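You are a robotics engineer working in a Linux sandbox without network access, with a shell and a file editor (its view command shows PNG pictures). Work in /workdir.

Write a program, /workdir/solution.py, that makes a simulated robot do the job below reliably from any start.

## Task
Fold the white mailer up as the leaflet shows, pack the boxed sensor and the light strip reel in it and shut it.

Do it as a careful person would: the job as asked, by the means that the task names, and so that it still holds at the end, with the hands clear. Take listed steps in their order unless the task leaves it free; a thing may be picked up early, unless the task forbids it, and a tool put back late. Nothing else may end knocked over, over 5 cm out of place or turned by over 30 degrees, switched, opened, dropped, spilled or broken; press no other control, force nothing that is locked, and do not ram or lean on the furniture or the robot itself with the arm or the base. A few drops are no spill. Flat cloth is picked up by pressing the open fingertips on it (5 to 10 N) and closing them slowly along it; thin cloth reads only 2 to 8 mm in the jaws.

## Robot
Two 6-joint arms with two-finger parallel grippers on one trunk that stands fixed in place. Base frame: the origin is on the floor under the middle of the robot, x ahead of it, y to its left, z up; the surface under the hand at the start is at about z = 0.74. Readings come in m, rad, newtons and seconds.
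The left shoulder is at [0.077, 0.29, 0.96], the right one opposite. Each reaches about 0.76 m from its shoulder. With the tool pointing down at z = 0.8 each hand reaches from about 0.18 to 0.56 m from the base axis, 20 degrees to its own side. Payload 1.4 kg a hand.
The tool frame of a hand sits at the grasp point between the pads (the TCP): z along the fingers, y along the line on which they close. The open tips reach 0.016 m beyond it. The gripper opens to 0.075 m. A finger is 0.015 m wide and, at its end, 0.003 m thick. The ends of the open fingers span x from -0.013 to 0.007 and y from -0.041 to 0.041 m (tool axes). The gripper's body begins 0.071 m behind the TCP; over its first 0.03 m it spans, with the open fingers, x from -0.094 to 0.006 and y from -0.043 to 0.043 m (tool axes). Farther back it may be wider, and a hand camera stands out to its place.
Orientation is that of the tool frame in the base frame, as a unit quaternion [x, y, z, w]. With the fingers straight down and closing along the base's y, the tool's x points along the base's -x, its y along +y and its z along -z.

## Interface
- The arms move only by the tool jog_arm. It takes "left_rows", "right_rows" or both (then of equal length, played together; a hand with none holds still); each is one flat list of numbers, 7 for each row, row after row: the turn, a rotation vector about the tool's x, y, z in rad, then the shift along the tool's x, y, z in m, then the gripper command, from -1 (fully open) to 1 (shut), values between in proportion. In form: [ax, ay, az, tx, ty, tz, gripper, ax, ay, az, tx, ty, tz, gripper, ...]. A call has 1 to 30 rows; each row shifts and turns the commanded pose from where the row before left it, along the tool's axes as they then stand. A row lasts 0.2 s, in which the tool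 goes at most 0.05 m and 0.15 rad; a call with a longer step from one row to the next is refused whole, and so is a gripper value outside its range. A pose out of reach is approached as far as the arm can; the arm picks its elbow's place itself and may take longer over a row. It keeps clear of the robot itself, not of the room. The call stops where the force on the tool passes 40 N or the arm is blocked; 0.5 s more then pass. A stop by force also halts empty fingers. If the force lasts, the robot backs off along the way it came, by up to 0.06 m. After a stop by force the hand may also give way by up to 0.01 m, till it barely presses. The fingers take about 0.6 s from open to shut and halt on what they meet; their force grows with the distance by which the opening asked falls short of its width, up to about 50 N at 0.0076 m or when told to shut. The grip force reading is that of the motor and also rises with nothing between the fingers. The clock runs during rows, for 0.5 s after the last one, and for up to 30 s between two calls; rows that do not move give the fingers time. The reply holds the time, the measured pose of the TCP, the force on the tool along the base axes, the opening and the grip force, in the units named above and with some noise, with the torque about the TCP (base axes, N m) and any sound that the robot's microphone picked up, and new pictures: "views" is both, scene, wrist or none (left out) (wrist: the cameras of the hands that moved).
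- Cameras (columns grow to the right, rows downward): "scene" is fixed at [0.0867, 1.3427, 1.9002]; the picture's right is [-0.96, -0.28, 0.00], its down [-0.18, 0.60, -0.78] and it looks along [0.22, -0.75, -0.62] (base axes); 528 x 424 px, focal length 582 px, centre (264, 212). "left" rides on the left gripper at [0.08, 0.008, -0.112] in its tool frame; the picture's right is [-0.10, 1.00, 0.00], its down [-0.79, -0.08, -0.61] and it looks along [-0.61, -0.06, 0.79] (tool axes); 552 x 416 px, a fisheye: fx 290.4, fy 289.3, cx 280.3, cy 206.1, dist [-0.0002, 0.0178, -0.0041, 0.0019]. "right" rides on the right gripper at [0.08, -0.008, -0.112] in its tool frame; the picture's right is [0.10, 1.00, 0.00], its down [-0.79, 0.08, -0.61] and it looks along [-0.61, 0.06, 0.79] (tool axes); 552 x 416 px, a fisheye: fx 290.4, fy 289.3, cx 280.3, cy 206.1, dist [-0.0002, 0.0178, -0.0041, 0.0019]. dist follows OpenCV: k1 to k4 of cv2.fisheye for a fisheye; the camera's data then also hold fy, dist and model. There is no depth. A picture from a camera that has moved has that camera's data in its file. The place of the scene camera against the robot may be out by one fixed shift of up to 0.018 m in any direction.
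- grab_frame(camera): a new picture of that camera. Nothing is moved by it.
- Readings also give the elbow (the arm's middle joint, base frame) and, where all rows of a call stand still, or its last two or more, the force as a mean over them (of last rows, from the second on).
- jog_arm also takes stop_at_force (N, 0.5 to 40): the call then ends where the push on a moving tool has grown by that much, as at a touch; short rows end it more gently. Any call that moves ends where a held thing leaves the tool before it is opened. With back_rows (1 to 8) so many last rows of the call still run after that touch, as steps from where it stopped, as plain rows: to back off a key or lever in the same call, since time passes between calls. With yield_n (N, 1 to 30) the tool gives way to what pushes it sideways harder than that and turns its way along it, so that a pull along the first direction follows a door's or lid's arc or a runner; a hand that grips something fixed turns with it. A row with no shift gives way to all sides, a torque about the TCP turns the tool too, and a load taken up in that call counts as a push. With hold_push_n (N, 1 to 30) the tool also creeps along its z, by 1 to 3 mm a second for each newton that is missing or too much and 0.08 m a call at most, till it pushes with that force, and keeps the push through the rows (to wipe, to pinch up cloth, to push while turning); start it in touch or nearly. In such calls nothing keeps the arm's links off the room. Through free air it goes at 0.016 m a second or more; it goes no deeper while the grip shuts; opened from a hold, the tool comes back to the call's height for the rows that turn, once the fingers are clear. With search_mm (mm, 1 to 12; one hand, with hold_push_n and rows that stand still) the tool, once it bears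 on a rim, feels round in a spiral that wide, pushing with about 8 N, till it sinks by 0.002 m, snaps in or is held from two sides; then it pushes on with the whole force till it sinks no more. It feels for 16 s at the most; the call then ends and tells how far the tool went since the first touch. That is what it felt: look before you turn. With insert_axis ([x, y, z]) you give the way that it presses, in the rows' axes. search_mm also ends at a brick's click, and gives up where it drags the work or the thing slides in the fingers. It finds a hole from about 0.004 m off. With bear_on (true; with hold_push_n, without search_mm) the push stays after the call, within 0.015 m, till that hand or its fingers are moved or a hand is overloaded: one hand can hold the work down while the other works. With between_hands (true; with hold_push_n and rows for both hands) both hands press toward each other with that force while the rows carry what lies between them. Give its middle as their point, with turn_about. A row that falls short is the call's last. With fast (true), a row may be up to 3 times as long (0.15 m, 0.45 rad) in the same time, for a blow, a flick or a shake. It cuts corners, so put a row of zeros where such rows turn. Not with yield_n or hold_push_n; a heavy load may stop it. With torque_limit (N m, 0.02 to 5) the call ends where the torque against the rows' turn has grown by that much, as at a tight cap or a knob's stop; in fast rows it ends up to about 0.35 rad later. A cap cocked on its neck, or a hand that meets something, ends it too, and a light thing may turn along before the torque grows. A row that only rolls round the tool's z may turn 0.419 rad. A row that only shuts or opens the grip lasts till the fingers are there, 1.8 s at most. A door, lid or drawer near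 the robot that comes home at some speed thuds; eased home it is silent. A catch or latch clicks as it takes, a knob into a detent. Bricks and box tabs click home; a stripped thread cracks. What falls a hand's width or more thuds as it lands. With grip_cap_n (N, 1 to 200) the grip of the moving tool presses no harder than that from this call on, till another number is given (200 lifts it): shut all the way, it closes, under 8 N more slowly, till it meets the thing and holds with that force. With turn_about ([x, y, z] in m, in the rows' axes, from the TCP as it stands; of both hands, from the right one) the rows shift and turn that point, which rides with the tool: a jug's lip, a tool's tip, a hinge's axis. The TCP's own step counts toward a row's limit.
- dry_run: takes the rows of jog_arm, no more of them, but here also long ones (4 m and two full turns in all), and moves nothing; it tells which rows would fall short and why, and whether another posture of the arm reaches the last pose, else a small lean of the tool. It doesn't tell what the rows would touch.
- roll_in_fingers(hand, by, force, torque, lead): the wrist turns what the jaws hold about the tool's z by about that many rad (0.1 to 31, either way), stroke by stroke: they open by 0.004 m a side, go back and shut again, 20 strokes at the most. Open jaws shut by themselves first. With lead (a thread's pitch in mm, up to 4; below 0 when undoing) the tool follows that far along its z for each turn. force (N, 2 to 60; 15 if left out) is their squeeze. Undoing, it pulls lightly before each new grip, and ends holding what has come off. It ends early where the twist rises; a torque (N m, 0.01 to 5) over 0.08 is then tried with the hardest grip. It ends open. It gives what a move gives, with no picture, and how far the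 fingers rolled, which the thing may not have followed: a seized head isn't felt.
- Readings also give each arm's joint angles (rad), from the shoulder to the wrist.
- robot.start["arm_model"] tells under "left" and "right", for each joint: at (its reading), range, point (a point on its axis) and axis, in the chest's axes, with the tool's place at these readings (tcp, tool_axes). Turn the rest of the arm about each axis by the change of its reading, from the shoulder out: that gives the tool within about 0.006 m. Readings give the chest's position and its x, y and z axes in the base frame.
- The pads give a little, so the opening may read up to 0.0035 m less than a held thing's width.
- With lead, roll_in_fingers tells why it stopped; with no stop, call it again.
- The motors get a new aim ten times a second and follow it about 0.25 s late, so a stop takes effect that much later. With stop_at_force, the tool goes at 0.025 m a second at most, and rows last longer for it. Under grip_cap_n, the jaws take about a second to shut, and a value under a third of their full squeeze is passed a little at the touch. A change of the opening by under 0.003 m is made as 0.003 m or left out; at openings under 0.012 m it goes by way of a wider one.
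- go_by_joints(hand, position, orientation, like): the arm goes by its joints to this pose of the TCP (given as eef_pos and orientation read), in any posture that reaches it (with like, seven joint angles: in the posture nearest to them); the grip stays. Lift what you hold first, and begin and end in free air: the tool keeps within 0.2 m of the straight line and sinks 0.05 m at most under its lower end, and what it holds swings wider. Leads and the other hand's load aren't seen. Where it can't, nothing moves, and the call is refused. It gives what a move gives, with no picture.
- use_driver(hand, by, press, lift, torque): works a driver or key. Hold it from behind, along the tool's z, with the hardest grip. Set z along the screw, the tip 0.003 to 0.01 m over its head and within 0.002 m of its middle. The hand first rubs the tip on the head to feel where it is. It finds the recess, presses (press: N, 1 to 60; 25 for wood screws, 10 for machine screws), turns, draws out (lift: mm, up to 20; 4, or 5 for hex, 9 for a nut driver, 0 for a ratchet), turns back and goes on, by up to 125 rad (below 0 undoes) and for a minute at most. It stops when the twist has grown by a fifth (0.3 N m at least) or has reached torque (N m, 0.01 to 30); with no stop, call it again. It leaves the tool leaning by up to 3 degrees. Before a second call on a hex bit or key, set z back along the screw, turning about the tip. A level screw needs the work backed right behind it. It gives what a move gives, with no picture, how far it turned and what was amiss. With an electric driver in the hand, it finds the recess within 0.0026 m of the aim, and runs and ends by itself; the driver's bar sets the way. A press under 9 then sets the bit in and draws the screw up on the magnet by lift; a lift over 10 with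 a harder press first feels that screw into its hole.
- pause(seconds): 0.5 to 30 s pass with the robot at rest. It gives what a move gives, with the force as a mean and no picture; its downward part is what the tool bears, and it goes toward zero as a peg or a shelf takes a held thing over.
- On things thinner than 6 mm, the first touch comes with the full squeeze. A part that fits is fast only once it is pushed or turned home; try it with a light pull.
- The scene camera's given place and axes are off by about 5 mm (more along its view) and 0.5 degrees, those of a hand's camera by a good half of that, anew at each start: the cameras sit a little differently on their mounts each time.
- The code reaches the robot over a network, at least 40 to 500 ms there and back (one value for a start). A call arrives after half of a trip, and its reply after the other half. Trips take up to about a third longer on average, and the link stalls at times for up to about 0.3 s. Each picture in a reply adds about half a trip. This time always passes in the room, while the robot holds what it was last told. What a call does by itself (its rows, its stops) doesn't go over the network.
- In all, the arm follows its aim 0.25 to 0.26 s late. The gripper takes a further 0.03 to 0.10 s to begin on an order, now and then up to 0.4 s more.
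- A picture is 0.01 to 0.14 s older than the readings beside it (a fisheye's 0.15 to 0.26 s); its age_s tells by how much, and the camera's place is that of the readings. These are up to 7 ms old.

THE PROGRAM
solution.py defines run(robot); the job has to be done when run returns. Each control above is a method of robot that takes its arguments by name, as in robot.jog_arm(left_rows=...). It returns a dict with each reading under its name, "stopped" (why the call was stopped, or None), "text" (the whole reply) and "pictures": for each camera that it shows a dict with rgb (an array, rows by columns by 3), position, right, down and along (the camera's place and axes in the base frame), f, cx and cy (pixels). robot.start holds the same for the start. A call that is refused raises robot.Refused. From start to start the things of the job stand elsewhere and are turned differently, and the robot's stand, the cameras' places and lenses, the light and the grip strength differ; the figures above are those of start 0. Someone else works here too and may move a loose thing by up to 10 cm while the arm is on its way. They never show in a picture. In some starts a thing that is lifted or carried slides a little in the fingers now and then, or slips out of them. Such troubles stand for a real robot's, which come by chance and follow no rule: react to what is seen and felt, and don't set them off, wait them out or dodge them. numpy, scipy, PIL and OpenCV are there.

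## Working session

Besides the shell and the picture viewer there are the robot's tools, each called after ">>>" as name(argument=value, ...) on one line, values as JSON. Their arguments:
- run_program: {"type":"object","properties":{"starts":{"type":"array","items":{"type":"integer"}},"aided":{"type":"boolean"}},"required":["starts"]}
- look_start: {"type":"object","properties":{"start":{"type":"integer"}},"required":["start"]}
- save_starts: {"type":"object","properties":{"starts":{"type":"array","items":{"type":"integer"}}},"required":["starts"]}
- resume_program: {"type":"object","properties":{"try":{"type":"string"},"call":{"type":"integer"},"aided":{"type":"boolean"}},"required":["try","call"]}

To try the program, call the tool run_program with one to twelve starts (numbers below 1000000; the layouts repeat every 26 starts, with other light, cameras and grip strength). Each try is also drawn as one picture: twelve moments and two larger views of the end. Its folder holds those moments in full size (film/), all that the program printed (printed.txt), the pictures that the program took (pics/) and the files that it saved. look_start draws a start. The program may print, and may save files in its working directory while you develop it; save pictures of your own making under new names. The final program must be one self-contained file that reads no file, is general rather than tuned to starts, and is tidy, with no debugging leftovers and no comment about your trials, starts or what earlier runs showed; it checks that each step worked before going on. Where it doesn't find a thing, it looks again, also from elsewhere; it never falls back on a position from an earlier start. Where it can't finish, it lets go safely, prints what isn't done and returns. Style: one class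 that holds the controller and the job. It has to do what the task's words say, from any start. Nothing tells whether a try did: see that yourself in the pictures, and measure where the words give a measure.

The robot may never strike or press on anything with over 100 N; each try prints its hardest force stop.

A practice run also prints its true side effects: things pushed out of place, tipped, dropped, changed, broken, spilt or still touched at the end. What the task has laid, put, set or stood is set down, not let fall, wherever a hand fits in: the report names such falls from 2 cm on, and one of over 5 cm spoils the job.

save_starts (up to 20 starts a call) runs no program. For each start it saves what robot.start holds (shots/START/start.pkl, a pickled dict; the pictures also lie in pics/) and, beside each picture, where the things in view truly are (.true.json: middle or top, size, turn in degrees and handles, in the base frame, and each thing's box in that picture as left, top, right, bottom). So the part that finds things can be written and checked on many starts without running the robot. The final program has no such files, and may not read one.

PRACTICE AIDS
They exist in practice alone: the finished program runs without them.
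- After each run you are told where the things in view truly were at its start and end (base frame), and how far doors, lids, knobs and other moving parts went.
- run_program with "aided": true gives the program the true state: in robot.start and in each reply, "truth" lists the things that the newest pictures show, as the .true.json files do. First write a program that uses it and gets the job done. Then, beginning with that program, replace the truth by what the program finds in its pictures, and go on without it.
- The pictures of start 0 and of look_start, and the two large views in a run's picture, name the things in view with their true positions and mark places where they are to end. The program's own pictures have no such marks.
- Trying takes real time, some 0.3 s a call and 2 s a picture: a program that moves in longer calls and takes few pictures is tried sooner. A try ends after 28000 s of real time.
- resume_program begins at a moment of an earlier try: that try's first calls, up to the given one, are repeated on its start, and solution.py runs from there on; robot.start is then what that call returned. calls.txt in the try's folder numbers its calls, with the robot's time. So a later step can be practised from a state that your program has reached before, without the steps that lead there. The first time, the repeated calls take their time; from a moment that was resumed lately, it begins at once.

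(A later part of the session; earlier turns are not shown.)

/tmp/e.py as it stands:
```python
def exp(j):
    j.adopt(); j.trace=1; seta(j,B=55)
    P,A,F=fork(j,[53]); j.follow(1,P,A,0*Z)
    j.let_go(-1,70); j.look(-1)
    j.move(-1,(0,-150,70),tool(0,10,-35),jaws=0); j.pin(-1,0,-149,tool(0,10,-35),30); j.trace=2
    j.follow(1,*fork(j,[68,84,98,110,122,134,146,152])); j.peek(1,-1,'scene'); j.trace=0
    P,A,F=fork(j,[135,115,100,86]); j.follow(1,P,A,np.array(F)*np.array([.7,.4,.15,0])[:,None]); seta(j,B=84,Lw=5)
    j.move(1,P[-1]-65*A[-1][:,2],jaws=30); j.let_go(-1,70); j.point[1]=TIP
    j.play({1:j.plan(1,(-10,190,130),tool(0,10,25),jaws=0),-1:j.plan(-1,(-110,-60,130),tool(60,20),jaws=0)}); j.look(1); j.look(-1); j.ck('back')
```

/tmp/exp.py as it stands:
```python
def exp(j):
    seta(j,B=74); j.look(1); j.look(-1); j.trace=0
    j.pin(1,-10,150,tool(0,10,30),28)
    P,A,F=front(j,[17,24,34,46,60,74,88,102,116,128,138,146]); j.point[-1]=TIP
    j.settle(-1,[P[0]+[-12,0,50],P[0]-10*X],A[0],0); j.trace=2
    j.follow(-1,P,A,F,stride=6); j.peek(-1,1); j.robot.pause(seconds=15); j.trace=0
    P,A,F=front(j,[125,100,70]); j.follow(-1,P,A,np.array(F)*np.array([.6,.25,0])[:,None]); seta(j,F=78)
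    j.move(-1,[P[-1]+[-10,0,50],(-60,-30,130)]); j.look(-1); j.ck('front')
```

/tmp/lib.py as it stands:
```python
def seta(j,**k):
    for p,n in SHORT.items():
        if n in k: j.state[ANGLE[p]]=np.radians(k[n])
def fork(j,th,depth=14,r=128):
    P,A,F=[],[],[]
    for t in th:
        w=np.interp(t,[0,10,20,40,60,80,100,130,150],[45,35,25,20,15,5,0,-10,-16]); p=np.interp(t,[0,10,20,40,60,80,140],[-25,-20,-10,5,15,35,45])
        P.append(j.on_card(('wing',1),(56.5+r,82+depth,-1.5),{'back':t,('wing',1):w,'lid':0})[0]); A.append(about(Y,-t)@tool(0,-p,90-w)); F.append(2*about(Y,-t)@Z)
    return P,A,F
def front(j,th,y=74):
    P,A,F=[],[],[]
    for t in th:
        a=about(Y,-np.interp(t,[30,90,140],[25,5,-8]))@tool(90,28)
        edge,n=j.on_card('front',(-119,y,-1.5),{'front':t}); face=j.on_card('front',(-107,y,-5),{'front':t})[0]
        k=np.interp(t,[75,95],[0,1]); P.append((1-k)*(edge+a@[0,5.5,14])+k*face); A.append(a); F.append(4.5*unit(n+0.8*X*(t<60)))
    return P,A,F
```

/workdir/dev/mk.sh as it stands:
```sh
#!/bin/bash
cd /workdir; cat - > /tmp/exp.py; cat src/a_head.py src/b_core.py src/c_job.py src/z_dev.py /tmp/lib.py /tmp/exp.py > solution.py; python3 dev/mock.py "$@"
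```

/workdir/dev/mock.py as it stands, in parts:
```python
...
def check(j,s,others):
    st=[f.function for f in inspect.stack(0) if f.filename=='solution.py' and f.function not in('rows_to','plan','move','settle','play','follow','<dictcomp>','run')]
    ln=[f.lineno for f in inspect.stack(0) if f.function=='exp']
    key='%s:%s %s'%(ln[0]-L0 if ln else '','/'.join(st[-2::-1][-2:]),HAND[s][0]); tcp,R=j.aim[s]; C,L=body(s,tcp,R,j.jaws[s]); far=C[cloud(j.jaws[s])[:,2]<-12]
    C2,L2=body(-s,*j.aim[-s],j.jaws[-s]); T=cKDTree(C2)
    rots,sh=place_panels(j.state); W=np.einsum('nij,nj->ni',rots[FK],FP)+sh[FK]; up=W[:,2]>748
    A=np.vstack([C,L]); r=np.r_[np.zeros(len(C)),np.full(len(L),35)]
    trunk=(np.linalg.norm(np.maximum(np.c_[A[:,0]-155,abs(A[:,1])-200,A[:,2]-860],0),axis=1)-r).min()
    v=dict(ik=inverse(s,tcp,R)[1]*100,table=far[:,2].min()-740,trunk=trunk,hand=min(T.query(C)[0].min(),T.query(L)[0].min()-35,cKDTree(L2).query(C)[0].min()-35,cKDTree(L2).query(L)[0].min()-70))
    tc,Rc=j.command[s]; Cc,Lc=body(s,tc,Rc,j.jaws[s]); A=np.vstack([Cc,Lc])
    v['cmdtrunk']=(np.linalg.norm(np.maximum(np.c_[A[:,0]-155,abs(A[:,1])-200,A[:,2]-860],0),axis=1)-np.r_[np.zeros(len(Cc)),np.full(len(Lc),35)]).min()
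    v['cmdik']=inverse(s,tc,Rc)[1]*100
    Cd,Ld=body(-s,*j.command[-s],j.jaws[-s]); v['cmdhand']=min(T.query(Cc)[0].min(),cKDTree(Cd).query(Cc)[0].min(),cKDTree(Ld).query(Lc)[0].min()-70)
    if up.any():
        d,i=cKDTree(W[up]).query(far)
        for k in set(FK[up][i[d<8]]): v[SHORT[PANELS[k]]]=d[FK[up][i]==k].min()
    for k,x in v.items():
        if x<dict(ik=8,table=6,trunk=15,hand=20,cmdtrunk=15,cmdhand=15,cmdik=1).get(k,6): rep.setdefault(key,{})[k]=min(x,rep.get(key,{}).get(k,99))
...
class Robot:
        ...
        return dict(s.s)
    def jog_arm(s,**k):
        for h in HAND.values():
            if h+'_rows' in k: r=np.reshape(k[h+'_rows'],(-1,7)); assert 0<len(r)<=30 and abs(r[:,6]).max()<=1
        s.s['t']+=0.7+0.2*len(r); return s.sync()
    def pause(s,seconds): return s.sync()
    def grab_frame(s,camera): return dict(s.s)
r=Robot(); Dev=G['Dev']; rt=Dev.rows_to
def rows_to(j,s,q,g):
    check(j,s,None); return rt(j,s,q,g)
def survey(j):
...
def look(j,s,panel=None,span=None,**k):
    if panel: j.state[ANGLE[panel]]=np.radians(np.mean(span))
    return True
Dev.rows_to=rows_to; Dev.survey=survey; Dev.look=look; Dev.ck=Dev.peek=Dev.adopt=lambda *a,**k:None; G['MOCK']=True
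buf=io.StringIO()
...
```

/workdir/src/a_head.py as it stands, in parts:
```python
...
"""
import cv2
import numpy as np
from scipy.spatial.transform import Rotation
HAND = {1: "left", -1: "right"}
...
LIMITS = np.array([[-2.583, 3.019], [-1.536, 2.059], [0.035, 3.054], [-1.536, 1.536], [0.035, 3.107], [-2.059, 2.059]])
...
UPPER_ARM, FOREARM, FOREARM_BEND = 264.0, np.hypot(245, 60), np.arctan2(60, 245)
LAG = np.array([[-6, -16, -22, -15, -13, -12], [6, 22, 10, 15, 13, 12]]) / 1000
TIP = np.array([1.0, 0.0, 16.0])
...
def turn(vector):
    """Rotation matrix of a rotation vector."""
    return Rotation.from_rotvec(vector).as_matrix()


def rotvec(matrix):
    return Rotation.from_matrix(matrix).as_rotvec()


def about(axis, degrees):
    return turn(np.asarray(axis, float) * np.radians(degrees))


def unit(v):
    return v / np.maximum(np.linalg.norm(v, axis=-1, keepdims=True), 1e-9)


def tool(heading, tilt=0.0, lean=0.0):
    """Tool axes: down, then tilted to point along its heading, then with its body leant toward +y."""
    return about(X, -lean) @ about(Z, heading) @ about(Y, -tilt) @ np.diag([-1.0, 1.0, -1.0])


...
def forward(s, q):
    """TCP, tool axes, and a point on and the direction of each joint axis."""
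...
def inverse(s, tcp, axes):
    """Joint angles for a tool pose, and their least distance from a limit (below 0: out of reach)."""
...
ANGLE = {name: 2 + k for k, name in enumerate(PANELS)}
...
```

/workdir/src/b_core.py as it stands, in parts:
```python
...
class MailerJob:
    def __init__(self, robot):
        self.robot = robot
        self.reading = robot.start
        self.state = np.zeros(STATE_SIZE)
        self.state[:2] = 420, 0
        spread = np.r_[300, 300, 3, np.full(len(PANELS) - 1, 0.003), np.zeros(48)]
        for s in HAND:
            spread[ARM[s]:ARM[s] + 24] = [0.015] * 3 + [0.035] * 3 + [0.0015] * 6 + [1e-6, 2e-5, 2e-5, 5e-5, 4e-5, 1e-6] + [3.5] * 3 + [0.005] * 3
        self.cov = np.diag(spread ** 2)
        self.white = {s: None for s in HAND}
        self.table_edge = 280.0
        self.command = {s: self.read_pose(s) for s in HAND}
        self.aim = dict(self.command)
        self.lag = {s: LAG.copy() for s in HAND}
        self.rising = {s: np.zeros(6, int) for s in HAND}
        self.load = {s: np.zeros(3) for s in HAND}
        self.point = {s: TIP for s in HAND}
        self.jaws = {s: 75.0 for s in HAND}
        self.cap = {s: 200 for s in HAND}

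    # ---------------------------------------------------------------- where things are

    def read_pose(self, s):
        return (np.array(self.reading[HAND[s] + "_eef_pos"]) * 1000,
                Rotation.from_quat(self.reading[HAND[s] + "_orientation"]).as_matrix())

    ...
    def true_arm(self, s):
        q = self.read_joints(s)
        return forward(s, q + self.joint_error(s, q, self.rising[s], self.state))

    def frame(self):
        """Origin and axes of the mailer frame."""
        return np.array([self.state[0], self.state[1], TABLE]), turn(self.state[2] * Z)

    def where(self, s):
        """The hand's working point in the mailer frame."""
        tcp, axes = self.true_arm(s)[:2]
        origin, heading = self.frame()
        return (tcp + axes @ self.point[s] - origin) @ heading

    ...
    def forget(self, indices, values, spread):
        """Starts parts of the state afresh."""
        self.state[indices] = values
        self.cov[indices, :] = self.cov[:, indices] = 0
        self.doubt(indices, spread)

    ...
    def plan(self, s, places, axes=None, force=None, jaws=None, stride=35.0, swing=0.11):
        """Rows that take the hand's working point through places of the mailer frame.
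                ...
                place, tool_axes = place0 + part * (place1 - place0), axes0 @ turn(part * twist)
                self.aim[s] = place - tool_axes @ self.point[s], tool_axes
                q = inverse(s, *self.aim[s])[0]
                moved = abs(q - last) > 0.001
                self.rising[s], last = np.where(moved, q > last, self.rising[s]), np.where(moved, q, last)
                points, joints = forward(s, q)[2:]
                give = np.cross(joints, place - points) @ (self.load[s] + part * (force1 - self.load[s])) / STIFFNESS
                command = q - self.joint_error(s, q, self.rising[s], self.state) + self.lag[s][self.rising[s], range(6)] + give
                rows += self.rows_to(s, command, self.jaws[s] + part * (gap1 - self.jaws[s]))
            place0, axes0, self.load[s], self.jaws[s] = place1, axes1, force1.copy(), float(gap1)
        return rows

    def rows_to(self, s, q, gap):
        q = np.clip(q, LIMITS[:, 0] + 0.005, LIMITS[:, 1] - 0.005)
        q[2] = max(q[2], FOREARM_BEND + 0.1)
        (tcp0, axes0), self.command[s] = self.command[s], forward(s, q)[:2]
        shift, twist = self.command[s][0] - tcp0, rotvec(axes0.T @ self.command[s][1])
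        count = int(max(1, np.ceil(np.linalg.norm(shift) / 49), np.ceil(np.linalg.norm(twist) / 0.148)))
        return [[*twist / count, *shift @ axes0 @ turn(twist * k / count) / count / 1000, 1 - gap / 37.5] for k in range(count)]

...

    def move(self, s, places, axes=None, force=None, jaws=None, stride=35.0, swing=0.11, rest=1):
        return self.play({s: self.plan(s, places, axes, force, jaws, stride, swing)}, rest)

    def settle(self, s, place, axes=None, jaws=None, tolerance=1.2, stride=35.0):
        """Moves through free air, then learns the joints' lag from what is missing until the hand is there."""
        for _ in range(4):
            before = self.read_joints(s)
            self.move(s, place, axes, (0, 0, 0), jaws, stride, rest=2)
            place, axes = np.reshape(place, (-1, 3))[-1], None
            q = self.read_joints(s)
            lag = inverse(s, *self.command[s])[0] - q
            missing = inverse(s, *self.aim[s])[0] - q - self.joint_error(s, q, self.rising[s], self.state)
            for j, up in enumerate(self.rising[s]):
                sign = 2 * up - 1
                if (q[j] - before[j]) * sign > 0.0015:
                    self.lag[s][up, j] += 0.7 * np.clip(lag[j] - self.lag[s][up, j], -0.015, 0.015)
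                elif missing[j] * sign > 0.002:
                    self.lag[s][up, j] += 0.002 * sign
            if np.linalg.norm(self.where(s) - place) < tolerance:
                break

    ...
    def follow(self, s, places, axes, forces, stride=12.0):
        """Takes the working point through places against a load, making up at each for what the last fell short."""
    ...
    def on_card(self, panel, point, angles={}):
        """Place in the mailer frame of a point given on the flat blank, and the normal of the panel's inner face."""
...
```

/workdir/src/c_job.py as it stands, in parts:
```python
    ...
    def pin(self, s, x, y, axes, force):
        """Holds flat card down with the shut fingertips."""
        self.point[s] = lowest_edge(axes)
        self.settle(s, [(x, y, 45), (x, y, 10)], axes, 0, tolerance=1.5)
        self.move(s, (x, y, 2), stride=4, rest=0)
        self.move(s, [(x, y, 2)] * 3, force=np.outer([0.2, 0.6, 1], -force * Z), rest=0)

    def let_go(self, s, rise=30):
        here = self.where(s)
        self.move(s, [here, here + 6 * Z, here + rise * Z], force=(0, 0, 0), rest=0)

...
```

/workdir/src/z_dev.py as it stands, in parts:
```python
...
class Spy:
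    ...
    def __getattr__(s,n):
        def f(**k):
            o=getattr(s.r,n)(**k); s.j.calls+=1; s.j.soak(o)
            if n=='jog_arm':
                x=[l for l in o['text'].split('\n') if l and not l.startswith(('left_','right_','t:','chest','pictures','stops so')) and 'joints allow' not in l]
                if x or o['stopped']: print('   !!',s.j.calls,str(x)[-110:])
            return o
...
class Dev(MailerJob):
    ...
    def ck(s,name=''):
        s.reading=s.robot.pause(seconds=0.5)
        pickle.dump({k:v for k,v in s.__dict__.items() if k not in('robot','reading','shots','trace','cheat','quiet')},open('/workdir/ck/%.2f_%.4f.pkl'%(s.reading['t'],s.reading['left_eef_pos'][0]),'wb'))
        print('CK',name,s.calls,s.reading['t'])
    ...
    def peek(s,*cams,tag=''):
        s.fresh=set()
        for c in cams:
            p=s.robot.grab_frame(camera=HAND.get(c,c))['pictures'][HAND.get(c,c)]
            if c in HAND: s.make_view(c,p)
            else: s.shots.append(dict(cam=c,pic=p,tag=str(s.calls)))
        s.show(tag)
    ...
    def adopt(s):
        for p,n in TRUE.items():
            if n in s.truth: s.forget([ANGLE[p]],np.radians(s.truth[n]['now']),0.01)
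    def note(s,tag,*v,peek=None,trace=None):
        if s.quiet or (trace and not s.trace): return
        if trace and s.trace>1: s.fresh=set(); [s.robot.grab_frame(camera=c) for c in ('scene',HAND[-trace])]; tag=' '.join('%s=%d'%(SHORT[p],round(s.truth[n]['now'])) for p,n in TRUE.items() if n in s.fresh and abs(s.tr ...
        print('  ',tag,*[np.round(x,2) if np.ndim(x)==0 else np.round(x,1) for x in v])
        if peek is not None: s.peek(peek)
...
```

```bash
cd /workdir; python3 - <<'E'
p='src/b_core.py'; t=open(p).read()
a=t.index('    def rows_to(self'); b=t.index('    def move(self')
t=t[:a]+'''    def order(self, s, q, gap):
        q = np.clip(q, LIMITS[:, 0] + 0.005, LIMITS[:, 1] - 0.005)
        q[2] = max(q[2], FOREARM_BEND + 0.1)
        return (*forward(s, q)[:2], gap)

    def play(self, orders, rest=1, **options):
        """Takes one or both hands through their commanded poses, then rests. Tells whether they ran to the end.

        A stop puts the commands of both hands back to where they are, so the way is taken up again from there.
        """
        count = max(len(own) for own in orders.values()) + rest
        last = {s: orders[s][-1] if orders.get(s) else (*self.command[s], self.jaws[s]) for s in HAND}
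        hands, steps = list(orders), [{s: (orders.get(s, [])[k:] or [last[s]])[0] for s in HAND} for k in range(count)]
        stops = 0
        while steps:
            rows, done = {s: [] for s in hands}, []
            while steps and len(done) < 25:
                moves = {s: (steps[0][s][0] - self.command[s][0], rotvec(self.command[s][1].T @ steps[0][s][1])) for s in hands}
                parts = int(max(max(np.linalg.norm(shift) / 49, np.linalg.norm(twist) / 0.148) for shift, twist in moves.values())) + 1
                for s, (shift, twist) in moves.items():
                    rows[s] += [*twist / parts, *shift @ self.command[s][1] / parts / 1000, 1 - steps[0][s][2] / 37.5]
                    self.command[s] = self.command[s][0] + shift / parts, self.command[s][1] @ turn(twist / parts)
                done.append(steps.pop(0) if parts == 1 else None)
            self.reading = self.robot.jog_arm(**{HAND[s] + "_rows": [float(v) for v in rows[s]] for s in hands}, **options)
            if self.reading["stopped"]:
                self.command, stops = {s: self.read_pose(s) for s in HAND}, stops + 1
                if "left the tool" not in self.reading["stopped"] or stops > 3:
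                    self.aim, self.load = {s: self.true_arm(s)[:2] for s in HAND}, {s: np.zeros(3) for s in HAND}
                    return False
                row = int(re.search(r"row (\\d+)", self.reading["stopped"] + " row 1").group(1))
                hands, steps = list(HAND), [step for step in done[row - 1:] if step] + steps or [last]
        return True

'''+t[b:]
t=t.replace("rows += self.rows_to(s, command, self.jaws[s] + part * (gap1 - self.jaws[s]))","rows.append(self.order(s, command, self.jaws[s] + part * (gap1 - self.jaws[s])))")
t=t.replace("""            missing = inverse(s, *self.aim[s])[0] - q""","""            if abs(lag - LAG[self.rising[s], range(6)]).max() > 0.045:
                self.note("resync", 1000 * lag)
                self.command[s], self.lag[s] = forward(s, q + LAG[self.rising[s], range(6)])[:2], LAG.copy()
                continue
            missing = inverse(s, *self.aim[s])[0] - q""")
open(p,'w').write(t)
p='src/a_head.py'; t=open(p).read()
t=t.replace("import cv2\n","import re\n\nimport cv2\n")
open(p,'w').write(t)
p='dev/mock.py'; t=open(p).read()
t=t.replace("rt=Dev.rows_to","rt=Dev.order").replace("""    check(j,s,None); return rt(j,s,q,g)""","""    o=rt(j,s,q,g); check(j,s,o); return o""").replace("Dev.rows_to=rows_to","Dev.order=rows_to").replace("tc,Rc=j.command[s]","tc,Rc=others[:2]").replace("('rows_to',","('order','rows_to',")
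t=t.replace("""    def jog_arm(s,**k):
""","""    def jog_arm(s,**k):
        assert len({len(v) for n,v in k.items() if 'rows' in n})==1
""")
t=t.replace("Dev.order=rows_to","Dev.note=lambda *a,**k:None; Dev.settle=lambda j,s,p,axes=None,jaws=None,tolerance=0,stride=35.:j.move(s,p,axes,(0,0,0),jaws,stride); Dev.order=rows_to")
open(p,'w').write(t)
E
dev/mk.sh ck263.4 <<'E'
def exp(j):
    seta(j,B=74); j.settle(-1,(-60,-40,150),tool(60,20)); j.look(1); j.look(-1); j.trace=0
    j.pin(1,-10,150,tool(0,10,30),28)
    P,A,F=front(j,[17,24,34,46,60,74,88,102,116,128,138,146]); j.point[-1]=TIP
    j.settle(-1,[P[0]+[-12,0,50],P[0]-10*X],A[0],0); j.trace=2
    j.follow(-1,P,A,F,stride=6); j.peek(-1,1); j.robot.pause(seconds=15); j.trace=0
    P,A,F=front(j,[125,100,70]); j.follow(-1,P,A,np.array(F)*np.array([.6,.25,0])[:,None]); seta(j,F=78)
    j.move(-1,[P[-1]+[-10,0,50],(-60,-30,130)]); j.look(-1); j.ck('front')
E
sed -i 's/\[30,90,140\],\[25,5,-8\]/[30,90,140],[17,5,-8]/' /tmp/lib.py; cp /tmp/exp.py /tmp/e.py; dev/mk.sh ck263.4 < /tmp/e.py
```

```text
5: r trunk=0 cmdtrunk=0
6: r trunk=0
mock t=28
5: r cmdtrunk=13 trunk=12
mock t=28
```

>>> resume_program(try="037_start11", call=249, aided=true)

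```text
start 11: the program ran to its end; ended at 321 s after 61 calls; force stops 1, the hardest at 44 N; side effects: kit mailer left side is still touched; picture: runs/039_start11/film.png
truly, at the start (base frame, m): white mailer middle [0.413, 0.002, 0.741], turned -74.0 degrees; boxed sensor middle [0.352, 0.436, 0.749], turned -175.0 degrees; white mailer inside top [0.417, 0.003, 0.743], turned -74.0 degrees; light strip reel middle [0.461, -0.386, 0.748], turned -156.0 degrees; white mailer right front ear middle [0.36, -0.132, 0.741], turned to -0.0 degrees (shut 90.0, open 0.0); white mailer right outer wall middle [0.447, -0.118, 0.741], turned to -0.0 degrees (shut 90.0, open 0.0); white mailer right wall top middle [0.456, -0.152, 0.741], turned to 0.0 degrees (shut 90.0, open 0.0); white mailer right inner wall middle [0.465, -0.185, 0.741], turned to 0.0 degrees (shut 90.0, open 0.0); white mailer left inner wall middle [0.361, 0.189, 0.741], turned to 0.0 degrees (shut 90.0, open 0.0); white mailer left wall top middle [0.37, 0.156, 0.741], turned to 0.0 degrees (shut 90.0, open 0.0); white mailer front wall middle [0.329, -0.021, 0.741], turned to 0.0 degrees (shut 90.0, open 0.0); white mailer left outer wall middle [0.379, 0.123, 0.741], turned to -0.0 degrees (shut 90.0, open 0.0); white mailer left front ear middle [0.299, 0.09, 0.741], turned to -0.0 degrees (shut 90.0, open 0.0); white mailer left back ear middle [0.466, 0.136, 0.741], turned to 0.0 degrees (shut 90.0, open 0.0); white mailer right back ear middle [0.527, -0.085, 0.741], turned to 0.0 degrees (shut 90.0, open 0.0); white mailer back wall middle [0.498, 0.026, 0.741], turned to -0.0 degrees (shut 90.0, open 0.0)
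truly, at the end (base frame, m): white mailer middle [0.419, 0.008, 0.742], turned -80.0 degrees; boxed sensor middle [0.352, 0.436, 0.749], turned -175.0 degrees; white mailer inside top [0.423, 0.009, 0.743], turned -80.0 degrees; light strip reel middle [0.461, -0.386, 0.748], turned -156.0 degrees; white mailer left wall top middle [0.391, 0.166, 0.742], turned to 1.2 degrees (shut 90.0, open 0.0); white mailer left inner wall middle [0.385, 0.197, 0.753], turned to 20.3 degrees (shut 90.0, open 0.0); white mailer left outer wall middle [0.397, 0.131, 0.741], turned to -0.0 degrees (shut 90.0, open 0.0); white mailer left front ear middle [0.315, 0.106, 0.752], turned to 0.0 degrees (shut 90.0, open 0.0); white mailer left back ear middle [0.464, 0.133, 0.77], turned to -1.2 degrees (shut 90.0, open 0.0); white mailer front wall middle [0.334, -0.007, 0.752], turned to 19.4 degrees (shut 90.0, open 0.0); white mailer left lid wing middle [0.488, 0.127, 0.855], turned to 3.9 degrees (shut 90.0, open 0.0); white mailer right front ear middle [0.356, -0.12, 0.752], turned to 0.9 degrees (shut 90.0, open 0.0); white mailer back wall middle [0.484, 0.02, 0.772], turned to 71.7 degrees (shut 90.0, open 0.0); white mailer lid middle [0.508, 0.024, 0.854], turned to 3.0 degrees (shut 90.0, open 0.0); white mailer right outer wall middle [0.441, -0.115, 0.742], turned to 0.2 degrees (shut 90.0, open 0.0); white mailer right lid wing middle [0.527, -0.08, 0.855], turned to 0.0 degrees (shut 90.0, open 0.0)
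truly, parts that move: white mailer right front ear turns from 90 (shut) to 0 (open) degrees: -0 at the start, -0 to 0.9 on the way, 0.9 at the end; white mailer right outer wall turns from 90 (shut) to 0 (open) degrees: -0 at the start, -0 to 0.2 on the way, 0.2 at the end; white mailer right wall top turns from 90 (shut) to 0 (open) degrees: 0 at the start, 0 to 0 on the way, 0 at the end; white mailer right inner wall turns from 90 (shut) to 0 (open) degrees: 0 at the start, 0 to 0 on the way, 0 at the end; white mailer left inner wall turns from 90 (shut) to 0 (open) degrees: 0 at the start, 0 to 20.3 on the way, 20.3 at the end; white mailer left wall top turns from 90 (shut) to 0 (open) degrees: 0 at the start, 0 to 1.2 on the way, 1.2 at the end; white mailer front wall turns from 90 (shut) to 0 (open) degrees: 0 at the start, 0 to 28.9 on the way, 19.4 at the end; white mailer left outer wall turns from 90 (shut) to 0 (open) degrees: -0 at the start, -2.7 to 0.4 on the way, -0 at the end
   resync [ -5.1 195.5 -84.  157.8 -11.1  -7.8]
  #0 look F=17(17) B=74(74) LID=3(3) TUCK=-1(-1) Lbe=-1(-1) Li=20(20) Lw=4(4) Rfe=1(1) | 391 6 3.9 d [ 1.  -2.5] 0.1 
  #1 look F=17(18) B=74(74) LID=3(3) TUCK=-1(-1) Lbe=-1(-1) Li=20(20) Lw=4(4) Rfe=1(1) | 391 6 3.9 d [ 1.  -2.3] 0.1 
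   resync [-13.9  32.7  22.6 -82.4 -18.6 -26.1]
   resync [-16.1  38.4 -28.5 -64.  -12.9 -13. ]
   !! 265  passed its limit at 44 N (the readings are from after the stop); the commanded pose is now the measured one']
    [-118.4   80.6    4.9] [ 1.2 -5.2 -2.8] [3.4 0.  3. ]
   F=26 [-115.9   80.6   12.1] [-12.2   0.  -10. ] [ 3.9 -0.3  2.3]
   F=27 [-111.    80.6   21.8] [-10.    2.1  -2.1] [ 3.7  0.9 -0.2]
   F=28 [-103.4   80.6   32.1] [-3.8  3.8  1.4] [ 2.7  1.  -0.3]
    [-92.1  80.6  41.7] [-13.1  -5.8  -7.1] [1.9 1.2 0.5]
    [-78.8  80.6  48.1] [-3.8  2.3 -1. ] [ 1.   0.8 -0.4]
    [-63.7  76.3  51.5] [-1.5  2.1  2.5] [ 0.9  1.2 -1.8]
    [-50.9  74.   51.9] [4.8 5.6 7.2] [ 0.5  1.1 -2.2]
    [-38.9  74.   49.1] [3.9 3.7 7.5] [ 0.2  1.2 -2.1]
    [-29.3  74.   44.4] [5.5 5.4 5.7] [-0.3  1.  -1.5]
    [-22.3  74.   39. ] [6.6 3.3 6. ] [-0.6  1.2 -1.3]
    [-17.4  74.   33.9] [9.8 3.8 3.2] [-0.7  1.1 -0.8]
  #3  F=19 B=72 LID=3 Lbe=-1 Lt=1 Li=20 Lw=4 Rfe=1 Rbe=-1 | 391 6 3.9 d [28.   1.7] 6.1 
  #4 LOOKFAIL F=19 B=72 LID=3 Lbe=-1 Lt=1 Li=20 Lw=4 Rfe=1 | 391 6 3.9 d [28.   1.7] 6.1 
   again False [391.    6.3] 3.9
CK front 310 321.4
```

```bash
cd /workdir; sed -n 250,268p runs/039_start11/calls.txt | tr '\n' ';'; ls runs/039_start11/film; python3 - <<'E'
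import cv2,glob,numpy as np
f=sorted(glob.glob('runs/039_start11/film/*'))[3:6]
cv2.imwrite('/tmp/m.png',np.hstack([cv2.imread(x)[:,180:570] for x in f]))
E
```

```text
250 264.8 s jog_arm;251 266.2 s jog_arm;252 267.4 s jog_arm;253 267.4 s grab_frame;254 267.6 s grab_frame;255 269.5 s jog_arm;256 270.7 s jog_arm;257 271.9 s jog_arm;258 273.1 s jog_arm;259 274.1 s jog_arm;260 275.2 s jog_arm;261 278.2 s jog_arm;262 279.4 s jog_arm;263 280.6 s jog_arm;264 281.8 s jog_arm;265 283.0 s jog_arm;266 283.1 s grab_frame;267 283.2 s grab_frame;268 284.3 s jog_arm;00_262s.png
01_278s.png
02_284s.png
03_286s.png
04_287s.png
05_290s.png
06_292s.png
07_295s.png
08_296s.png
09_297s.png
10_314s.png
11_321s.png
```

View /tmp/m.png

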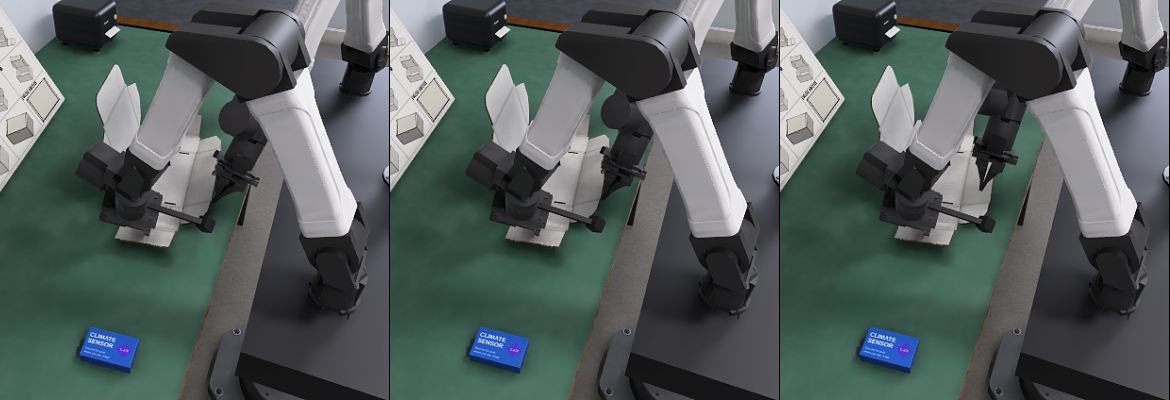

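```bash
cd /workdir; python3 - <<'E'
p='src/b_core.py'; t=open(p).read()
a=t.index("            if abs(lag - LAG"); b=t.index("            missing = inverse(s, *self.aim[s])[0] - q")
t=t[:a]+t[b:]
t=t.replace("""                    self.lag[s][up, j] += 0.002 * sign
""","""                    self.lag[s][up, j] += 0.002 * sign
            self.lag[s] = np.clip(self.lag[s], LAG - 0.022, LAG + 0.022)
""")
t=t.replace("""            if self.reading["stopped"]:
                self.command, stops""","""            self.strayed |= {s for s in hands if HAND[s] + " hand out of reach" in self.reading["text"]}
            if self.reading["stopped"]:
                self.strayed = set()
                self.command, stops""")
t=t.replace("        self.cap = {s: 200 for s in HAND}\n","        self.cap = {s: 200 for s in HAND}\n        self.strayed = set()\n")
t=t.replace("    def move(self",'''    def resync(self, s):
        """After rows that fell short, makes the robot's commanded pose known again. The hand must be in free air."""
        if s in self.strayed:
            tcp, axes = self.read_pose(s)
            self.reading = self.robot.go_by_joints(hand=HAND[s], position=(tcp / 1000).tolist(),
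                                                   orientation=Rotation.from_matrix(axes).as_quat().tolist())
            self.command[s], self.strayed = (tcp, axes), self.strayed - {s}

    def move(self''')
open(p,'w').write(t)
p='src/z_dev.py'; t=open(p).read()
t=t.replace("str(x)[-110:]","str(x)[:150]")
open(p,'w').write(t)
open('src/d_fold.py','w').write('''
    # ---------------------------------------------------------------- folding

    def assume(self, panel, degrees, spread=8.0):
        self.forget([ANGLE[panel]], np.radians(degrees), np.radians(spread))

    def wing_path(self, angles, push=2.2):
        """Places, tool axes and forces with which the left jaws, as a fork round the lid's wing, swing the back wall."""
        path = []
        for angle in angles:
            wing = np.interp(angle, [0, 10, 20, 40, 60, 80, 100, 130, 150], [45, 35, 25, 20, 15, 5, 0, -10, -16])
            slant = np.interp(angle, [0, 10, 20, 40, 60, 80, 140], [-25, -20, -10, 5, 15, 35, 45])
            place = self.on_card(("wing", 1), (185, 96, -1.5), {"back": angle, "lid": 0, ("wing", 1): wing})[0]
            path.append((place, about(Y, -angle) @ tool(0, -slant, 90 - wing), push * about(Y, -angle) @ Z))
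        return zip(*path)

    def raise_back(self):
        shovel = tool(0, 25, 45)
        self.point[1] = TIP + 12.5 * Y
        self.settle(1, [(185, 152, 30), (185, 150, 9)], shovel, 25)
        self.move(1, (185, 150, 3), force=-1 * Z)
        self.follow(1, [(185, 125, 3), (185, 104, 3)], shovel, (0, -2, -1), stride=6)
        self.point[1] = TIP + 4 * Y
        self.move(1, (185, 94, 9), force=(0, -2, 0), jaws=9, stride=2)
        self.follow(1, *self.wing_path([3, 10, 20, 34, 50, 68, 84]))
        self.follow(1, *self.wing_path([66, 48], push=0.5))
        self.assume("back", 46)
        self.let_go(-1, 70)
        self.move(-1, (0, -150, 70), tool(0, 10, -35), jaws=0)
        self.pin(-1, 0, -149, tool(0, 10, -35), 28)
        self.follow(1, *self.wing_path([68, 88, 106, 122, 134, 143, 149]))
        self.note("peak", peek=-1)
        self.robot.pause(seconds=15)
        self.follow(1, *self.wing_path([130, 105, 80], push=0.7))
        self.assume("back", 76)
        self.assume(("wing", 1), 4)
        self.move(1, self.where(1) - 65 * self.frame()[1].T @ self.aim[1][1][:, 2], force=(0, 0, 0), jaws=30)
        self.let_go(-1, 70)

    def front_path(self, angles, push=4.5):
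        """Places, tool axes and forces with which the shut right fingers swing the front wall."""
        path = []
        for angle in angles:
            axes = about(Y, -np.interp(angle, [30, 90, 140], [17, 5, -8])) @ tool(90, 28)
            edge, normal = self.on_card("front", (-119, 68, -1.5), {"front": angle})
            face = self.on_card("front", (-107, 74, -5), {"front": angle})[0]
            share = np.interp(angle, [75, 95], [0, 1])
            path.append(((1 - share) * (edge + axes @ [0, 5.5, 14]) + share * face, axes, push * unit(normal + 0.8 * X * (angle < 60))))
        return zip(*path)

    def raise_front(self):
        self.pin(1, -10, 150, tool(0, 10, 30), 26)
        places, axes, forces = self.front_path([self.angle("front"), 24, 34, 46, 60, 74, 88, 102, 116, 128, 137, 143])
        self.point[-1] = TIP
        self.settle(-1, [places[0] + [-10, 0, 50], places[0] + [-10, 0, 3]], axes[0], 0)
        self.follow(-1, places, axes, forces, stride=6)
        self.note("peak", peek=1)
        self.follow(-1, *self.front_path([125, 100, 72], push=1))
        self.assume("front", 78)
        self.move(-1, [self.where(-1) + [-10, 0, 50], (-60, -30, 130)], force=(0, 0, 0))
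''')
E
sed -i 's#src/c_job.py src/z_dev.py#src/c_job.py src/d_fold.py src/z_dev.py#' dev/mk.sh; python3 - <<'E'
t=open('/tmp/lib.py').read(); open('/tmp/lib.py','w').write(t[:t.index('def fork')])
E
dev/mk.sh ck192.8 <<'E'
def exp(j):
    j.adopt(); j.raise_back(); j.point[1]=TIP
    j.play({1:j.plan(1,(-10,190,130),tool(0,10,25),jaws=0),-1:j.plan(-1,(-80,-60,130),tool(70,20),jaws=0)}); j.look(1); j.look(-1); j.ck('back')
    j.trace=1; j.raise_front(); j.look(-1); j.ck('front')
E
```

```text
2:raise_back l Lw=4 cmdtrunk=7
4:raise_front r trunk=14 cmdtrunk=13
mock t=74
```

>>> resume_program(try="035_start11", call=138, aided=true)

```text
start 11: the program ran to its end; ended at 295 s after 72 calls; force stops 0; side effects: kit mailer left side is still touched; picture: runs/040_start11/film.png
truly, at the start (base frame, m): white mailer middle [0.413, 0.002, 0.741], turned -74.0 degrees; boxed sensor middle [0.352, 0.436, 0.749], turned -175.0 degrees; white mailer inside top [0.417, 0.003, 0.743], turned -74.0 degrees; light strip reel middle [0.461, -0.386, 0.748], turned -156.0 degrees; white mailer right front ear middle [0.36, -0.132, 0.741], turned to -0.0 degrees (shut 90.0, open 0.0); white mailer right outer wall middle [0.447, -0.118, 0.741], turned to -0.0 degrees (shut 90.0, open 0.0); white mailer right wall top middle [0.456, -0.152, 0.741], turned to 0.0 degrees (shut 90.0, open 0.0); white mailer right inner wall middle [0.465, -0.185, 0.741], turned to 0.0 degrees (shut 90.0, open 0.0); white mailer left inner wall middle [0.361, 0.189, 0.741], turned to 0.0 degrees (shut 90.0, open 0.0); white mailer left wall top middle [0.37, 0.156, 0.741], turned to 0.0 degrees (shut 90.0, open 0.0); white mailer front wall middle [0.329, -0.021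, 0.741], turned to 0.0 degrees (shut 90.0, open 0.0); white mailer left outer wall middle [0.379, 0.123, 0.741], turned to -0.0 degrees (shut 90.0, open 0.0); white mailer left front ear middle [0.299, 0.09, 0.741], turned to -0.0 degrees (shut 90.0, open 0.0); white mailer left back ear middle [0.466, 0.136, 0.741], turned to 0.0 degrees (shut 90.0, open 0.0); white mailer right back ear middle [0.527, -0.085, 0.741], turned to 0.0 degrees (shut 90.0, open 0.0); white mailer back wall middle [0.498, 0.026, 0.741], turned to -0.0 degrees (shut 90.0, open 0.0)
truly, at the end (base frame, m): white mailer middle [0.383, -0.001, 0.742], turned -87.0 degrees; boxed sensor middle [0.352, 0.436, 0.749], turned -175.0 degrees; white mailer inside top [0.387, -0.001, 0.743], turned -87.0 degrees; light strip reel middle [0.461, -0.386, 0.748], turned -156.0 degrees; white mailer left wall top middle [0.373, 0.158, 0.741], turned to 0.6 degrees (shut 90.0, open 0.0); white mailer left inner wall middle [0.372, 0.191, 0.753], turned to 20.3 degrees (shut 90.0, open 0.0); white mailer left outer wall middle [0.375, 0.124, 0.741], turned to -0.1 degrees (shut 90.0, open 0.0); white mailer left front ear middle [0.309, 0.11, 0.77], turned to -1.1 degrees (shut 90.0, open 0.0); white mailer left back ear middle [0.439, 0.117, 0.771], turned to -0.9 degrees (shut 90.0, open 0.0); white mailer front wall middle [0.316, -0.005, 0.771], turned to 70.7 degrees (shut 90.0, open 0.0); white mailer right front ear middle [0.322, -0.12, 0.77], turned to -0.8 degrees (shut 90.0, open 0.0); white mailer left lid wing middle [0.455, 0.108, 0.858], turned to 3.4 degrees (shut 90.0, open 0.0); white mailer lid middle [0.463, 0.003, 0.857], turned to 1.1 degrees (shut 90.0, open 0.0); white mailer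 right lid wing middle [0.469, -0.102, 0.857], turned to 0.0 degrees (shut 90.0, open 0.0); white mailer tuck flap middle [0.478, 0.004, 0.938], turned to 0.1 degrees (shut 90.0, open 0.0); white mailer back wall middle [0.446, 0.002, 0.772], turned to 77.9 degrees (shut 90.0, open 0.0)
truly, parts that move: white mailer right front ear turns from 90 (shut) to 0 (open) degrees: -0 at the start, -0.8 to 1.1 on the way, -0.8 at the end; white mailer right outer wall turns from 90 (shut) to 0 (open) degrees: -0 at the start, -0.1 to 2.1 on the way, -0 at the end; white mailer right wall top turns from 90 (shut) to 0 (open) degrees: 0 at the start, 0 to 1.2 on the way, 1.2 at the end; white mailer right inner wall turns from 90 (shut) to 0 (open) degrees: 0 at the start, 0 to 20.6 on the way, 20.6 at the end; white mailer left inner wall turns from 90 (shut) to 0 (open) degrees: 0 at the start, 0 to 20.3 on the way, 20.3 at the end; white mailer left wall top turns from 90 (shut) to 0 (open) degrees: 0 at the start, 0 to 0.6 on the way, 0.6 at the end; white mailer front wall turns from 90 (shut) to 0 (open) degrees: 0 at the start, 0 to 134.9 on the way, 70.7 at the end; white mailer left outer wall turns from 90 (shut) to 0 (open) degrees: -0 at the start, -0.1 to -0 on the way, -0.1 at the end
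   peak
  #0  F=17 B=138 LID=11 Lbe=-4 Lw=-4 Rfe=1 Rbe=-4 Rt=1 Ri=21 | 391 -0 1.1 d [-9.2 -0.9] 1.9 
  #1 look F=17(17) B=78(78) LID=1(0) Lbe=-1(0) Li=20(20) Lw=3(7) Rfe=1(0) | 383 2 3.5 d [-1.8 -2.7] -0.5 
  #2 look F=17(18) B=78(78) LID=1(1) Lbe=-1(-1) Li=20(20) Lw=3(3) Rfe=1(1) | 381 1 3.2 d [ 0.1 -2.1] -0.2 
CK back 181 262.0
   follow [-118.4   74.6    4.9] [-2.4 -0.7 -6.7] [3.4 0.  3. ]
   follow [-115.9   74.6   12.1] [-1.5 -0.7 -2.8] [4.3 1.2 0.1]
   follow [-111.    74.6   21.8] [ 0.5 -0.3  0.1] [ 4.7  1.6 -1.2]
   follow [-103.4   74.6   32.1] [ 3.5 -0.4  2.4] [ 5.   1.5 -1.6]
   follow [-92.1  74.6  41.7] [ 7.9 -0.7  2.9] [ 5.   1.2 -0.7]
   follow [-78.8  74.6  48.1] [-14.5  -1.   -8. ] [ 6.1  0.8 -1.3]
   follow [-63.7  74.2  51.5] [-9.9 -3.4 -1. ] [ 5.2  1.3 -3.3]
   follow [-50.9  74.   51.9] [-4.2 -3.6  0.4] [ 3.9  0.7 -3.3]
   follow [-38.9  74.   49.1] [ 1.4 -2.9  1. ] [ 3.  -0.  -3.5]
   follow [-29.3  74.   44.4] [ 3.6 -0.8  2.1] [ 2.6 -0.5 -3.8]
   follow [-23.   74.   39.6] [3.8 0.2 2.8] [ 2.4 -0.8 -3.8]
   follow [-19.2  74.   35.9] [ 6.8  0.7 -0.2] [ 2.3 -1.1 -3.6]
   peak
  #3  F=135 B=78 LID=1 Lbe=-1 Li=20 Lw=3 Rbe=-1 | 381 1 3.2 d [ 1.1 -2.1] -0.2 
   follow [-31.6  74.   45.7] [5.5 0.9 1.5] [ 0.8  0.  -0.6]
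   follow [-52.7  74.   52.1] [-0.4  1.8  2. ] [ 1.4 -0.  -0.1]
   follow [-80.8  74.6  47.4] [-9.3 -0.1 -3.9] [ 1.3 -0.   0.8]
  #4 look F=71(72) B=78(78) LID=1(1) Lfe=-1(0) Lbe=-1(-1) Li=20(20) Lw=3(3) Rfe=-1(1) | 381 0 4.2 d [ 2.2 -1.3] -1.2 
CK front 210 295.1
```

```bash
cd /workdir; cat >> src/d_fold.py <<'E'

    def ear_path(self, s, wall, angles, push=2.5):
        """Places, tool axes and forces with which shut fingers swing an ear in."""
        path = []
        for angle in angles:
            share = np.clip(angle / 135, 0, 1)
            if wall == "back":
                axes = tool(0, 40 * share, s * (50 - 35 * share))
            else:
                axes = about(Y, 35 * share - 25) @ tool(-s * 90, 25)
            place, normal = self.on_card((wall + " ear", s), (79 if wall == "back" else -79, s * 131, -7), {(wall + " ear", s): angle})
            path.append((place, axes, push * normal))
        return zip(*path)

    def fold_ear(self, s, wall):
        places, axes, forces = self.ear_path(s, wall, [0, 20, 42, 64, 86, 106, 124, 138, 146])
        clear = places[0] - 12 * unit(forces[0])
        self.point[s] = TIP
        self.move(s, clear - 70 * axes[0][:, 2] + 30 * Z, axes[0], (0, 0, 0), 0)
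        self.settle(s, [clear - 30 * axes[0][:, 2], clear], tolerance=2)
        self.follow(s, places[1:], axes[1:], forces[1:])
        self.note("peak", peek=s)
        self.follow(s, *self.ear_path(s, wall, [120, 92, 62], push=0.5))
        self.assume((wall + " ear", s), 78)
        self.move(s, self.where(s) - 90 * self.frame()[1].T @ self.aim[s][1][:, 2], force=(0, 0, 0))
E
dev/mk.sh ck295.1 <<'E'
def exp(j):
    j.adopt(); j.let_go(1,90); j.look(1); j.trace=1
    j.move(-1,(-10,-150,100),tool(0,10,-25)); j.pin(-1,-10,-145,tool(0,10,-25),28)
    j.move(1,(60,220,120),tool(0,0,45))
    j.fold_ear(1,'back'); j.look(1); j.fold_ear(1,'front'); j.look(1); j.trace=0
    j.let_go(-1,90); j.move(1,(-10,150,100),tool(0,10,25)); j.look(1); j.pin(1,-10,145,tool(0,10,25),28)
    j.move(-1,(60,-220,120),tool(0,0,-45))
    j.fold_ear(-1,'back'); j.look(-1); j.fold_ear(-1,'front'); j.look(-1); j.let_go(1,90); j.look(1); j.ck('ears')
E
```

```text
3:pin r Rw=1
5:fold_ear l Lw=1 Lfe=4
6:let_go r Rw=1
6:pin l Lw=0
8:fold_ear r Rw=1 Rfe=4
8:let_go l Lw=1
mock t=96
```

>>> resume_program(try="040_start11", call=210, aided=true)

```text
start 11: the program ran to its end; ended at 403 s after 94 calls; force stops 0; side effects: none; picture: runs/041_start11/film.png
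truly, at the start (base frame, m): white mailer middle [0.413, 0.002, 0.741], turned -74.0 degrees; boxed sensor middle [0.352, 0.436, 0.749], turned -175.0 degrees; white mailer inside top [0.417, 0.003, 0.743], turned -74.0 degrees; light strip reel middle [0.461, -0.386, 0.748], turned -156.0 degrees; white mailer right front ear middle [0.36, -0.132, 0.741], turned to -0.0 degrees (shut 90.0, open 0.0); white mailer right outer wall middle [0.447, -0.118, 0.741], turned to -0.0 degrees (shut 90.0, open 0.0); white mailer right wall top middle [0.456, -0.152, 0.741], turned to 0.0 degrees (shut 90.0, open 0.0); white mailer right inner wall middle [0.465, -0.185, 0.741], turned to 0.0 degrees (shut 90.0, open 0.0); white mailer left inner wall middle [0.361, 0.189, 0.741], turned to 0.0 degrees (shut 90.0, open 0.0); white mailer left wall top middle [0.37, 0.156, 0.741], turned to 0.0 degrees (shut 90.0, open 0.0); white mailer front wall middle [0.329, -0.021, 0.741], turned to 0.0 degrees (shut 90.0, open 0.0); white mailer left outer wall middle [0.379, 0.123, 0.741], turned to -0.0 degrees (shut 90.0, open 0.0); white mailer left front ear middle [0.299, 0.09, 0.741], turned to -0.0 degrees (shut 90.0, open 0.0); white mailer left back ear middle [0.466, 0.136, 0.741], turned to 0.0 degrees (shut 90.0, open 0.0); white mailer right back ear middle [0.527, -0.085, 0.741], turned to 0.0 degrees (shut 90.0, open 0.0); white mailer back wall middle [0.498, 0.026, 0.741], turned to -0.0 degrees (shut 90.0, open 0.0)
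truly, at the end (base frame, m): white mailer middle [0.396, 0.004, 0.742], turned -82.0 degrees; boxed sensor middle [0.352, 0.436, 0.749], turned -175.0 degrees; white mailer inside top [0.4, 0.005, 0.743], turned -82.0 degrees; light strip reel middle [0.461, -0.386, 0.748], turned -156.0 degrees; white mailer left front ear middle [0.34, 0.093, 0.778], turned to 75.3 degrees (shut 90.0, open 0.0); white mailer left inner wall middle [0.369, 0.194, 0.753], turned to 20.3 degrees (shut 90.0, open 0.0); white mailer left back ear middle [0.43, 0.111, 0.778], turned to 64.4 degrees (shut 90.0, open 0.0); white mailer left wall top middle [0.374, 0.162, 0.742], turned to 0.6 degrees (shut 90.0, open 0.0); white mailer left outer wall middle [0.379, 0.128, 0.741], turned to -0.0 degrees (shut 90.0, open 0.0); white mailer right front ear middle [0.35, -0.118, 0.771], turned to 6.6 degrees (shut 90.0, open 0.0); white mailer left lid wing middle [0.485, 0.123, 0.849], turned to 3.4 degrees (shut 90.0, open 0.0); white mailer right inner wall middle [0.423, -0.186, 0.753], turned to 20.2 degrees (shut 90.0, open 0.0); white mailer right outer wall middle [0.414, -0.12, 0.741], turned to -0.0 degrees (shut 90.0, open 0.0); white mailer right wall top middle [0.419, -0.154, 0.742], turned to 0.7 degrees (shut 90.0, open 0.0); white mailer right back ear middle [0.458, -0.087, 0.779], turned to 67.7 degrees (shut 90.0, open 0.0); white mailer front wall middle [0.33, -0.005, 0.771], turned to 70.9 degrees (shut 90.0, open 0.0)
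truly, parts that move: white mailer right front ear turns from 90 (shut) to 0 (open) degrees: -0 at the start, -0.8 to 18.9 on the way, 6.6 at the end; white mailer right outer wall turns from 90 (shut) to 0 (open) degrees: -0 at the start, -0.1 to 2.3 on the way, -0 at the end; white mailer right wall top turns from 90 (shut) to 0 (open) degrees: 0 at the start, 0 to 1.2 on the way, 0.7 at the end; white mailer right inner wall turns from 90 (shut) to 0 (open) degrees: 0 at the start, 0 to 20.6 on the way, 20.2 at the end; white mailer left inner wall turns from 90 (shut) to 0 (open) degrees: 0 at the start, 0 to 20.3 on the way, 20.3 at the end; white mailer left wall top turns from 90 (shut) to 0 (open) degrees: 0 at the start, 0 to 0.6 on the way, 0.6 at the end; white mailer front wall turns from 90 (shut) to 0 (open) degrees: 0 at the start, 0 to 134.9 on the way, 70.9 at the end; white mailer left outer wall turns from 90 (shut) to 0 (open) degrees: -0 at the start, -3.3 to 3.5 on the way, -0 at the end
w [ 28.2 114.3  30.6] [ 2.2  5.5 -3.9] [ 1.  -1.6 -0.8]
   follow [21.7 99.8 32. ] [-6.   5.  -6.7] [ 2.3 -1.3 -1.6]
   follow [20.8 85.4 32.2] [-7.7  2.6 -4.6] [ 2.9 -0.9 -2.5]
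   follow [24.2 72.9 31.4] [-3.  -4.5  1.8] [ 2.8 -0.3 -2.4]
   follow [29.3 64.2 30.3] [-0.2 -5.5  1.7] [ 2.4 -0.  -1.5]
   follow [33.1 59.9 29.5] [-2.6 -4.7  0.5] [ 2.5 -0.3 -1.7]
   peak
  #1  F=71 B=71 Lfe=-1 Lbe=128 Lw=3 Rfe=-1 Rbe=-1 Rt=1 Ri=21 | 378 3 3.3 d [ 5.2 -3.8] -0.3 
   follow [23.1 75.6 31.7] [-4.7 -0.4 -1.9] [ 0.2 -0.4 -0.1]
   follow [20.9 95.6 32.1] [-2.9 -0.2  0.3] [-0.6 -0.5  0.3]
   follow [ 29.  115.4  30.4] [ 4.5  2.7 -0.1] [-1.5 -0.1  1.2]
  #2 look F=71(72) B=71(77) Lfe=-1(-1) Lbe=65(78) Li=20(21) Lw=3(3) Rfe=-1(-1) Rbe=-1(-1) Rt=1(1) Ri=21(21) | 381 2 3.0 d [ 2.4 -3.3] 0.0 
   follow [-56.9 130.9  25.2] [-10.6   7.8  -8.5] [ 2.2 -0.9  0.8]
   follow [-43.  125.2  30.1] [-3.9  5.  -4.3] [ 1.2 -1.3 -0.2]
   follow [-32.1 114.3  33.9] [ 1.4 -4.   0.2] [ 0.6 -1.7 -1.3]
   follow [-25.8  99.8  36.1] [  8.  -10.    3.2] [-0.  -2.5 -2.3]
   follow [-25.   85.4  36.4] [10.1 -6.6  2.8] [-0.3 -3.5 -3. ]
   follow [-28.2  72.9  35.3] [-3.9 16.9 -4.1] [-0.3 -3.7 -3.3]
   follow [-33.2  64.2  33.6] [-0.2  5.5  0.4] [-0.7 -1.2 -2.9]
   follow [-36.9  59.9  32.3] [ 5.  -3.4  1.7] [-0.8 -0.1 -2.3]
   peak
  #3  F=62 B=71 Lfe=143 Lbe=64 Li=20 Rfe=-1 Rbe=-1 Rt=1 Ri=21 | 381 2 3.0 d [ 2.4 -3.3] 0.0 
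   follow [-27.2  75.6  35.7] [ 3.1 -2.6 -0.3] [-0.2 -0.4 -0.1]
   follow [-25.1  95.6  36.4] [ 4.3  1.  -0.5] [ 0.2 -0.8 -0.5]
   follow [-32.9 115.4  33.6] [3.6 1.  0.6] [ 1.  -0.7 -0.8]
  #4 look F=63(69) B=71(70) Lfe=75(77) Lbe=64(65) Li=20(20) Lw=3(3) Rfe=-1(-1) Rbe=-1(-1) Rt=1(1) Ri=21(21) | 379 6 3.2 d [ 4.2 -7.5] -0.2 
  #5 look F=63(64) B=71(71) Lfe=75(75) Lbe=64(64) Li=20(20) Lw=3(3) Rfe=-1(-1) Rbe=-1(-1) Rt=1(1) Ri=21(21) | 384 1 3.8 d [-0.5 -1.8] -0.8 
   peak
  #6  F=63 B=65 LID=1 Lfe=75 Lbe=64 Li=20 Rfe=-1 Rbe=134 Rt=1 | 384 1 3.8 d [-0.5 -1.8] -0.8 
  #7 look F=63(63) B=65(70) Lfe=75(75) Lbe=64(65) Li=20(20) Lw=3(3) Rfe=-1(-1) Rbe=68(67) Rt=1(2) Ri=20(21) | 379 1 2.7 d [ 3.8 -2.4] 0.3 
   peak
  #8  F=92 B=65 Lfe=75 Lbe=64 Li=20 Lw=3 Rfe=7 Rbe=68 Rt=1 Ri=20 | 379 1 2.7 d [ 4.8 -1.4] 1.3 
  #9 LOOKFAIL F=71 B=65 Lfe=75 Lbe=64 Li=20 Lw=3 Rfe=7 Rbe=68 Ri=20 | 379 1 2.7 d [16.8  2.6] 5.3 
   again True [397.1   5.6] 8.1
  #11 look F=71(72) B=65(65) Lfe=75(75) Lbe=64(65) Li=20(20) Lw=3(3) Rfe=7(7) Rbe=68(68) Ri=20(20) | 391 8 8.1 d [ 4.5 -4. ] -0.1 
CK ears 304 403.1
```

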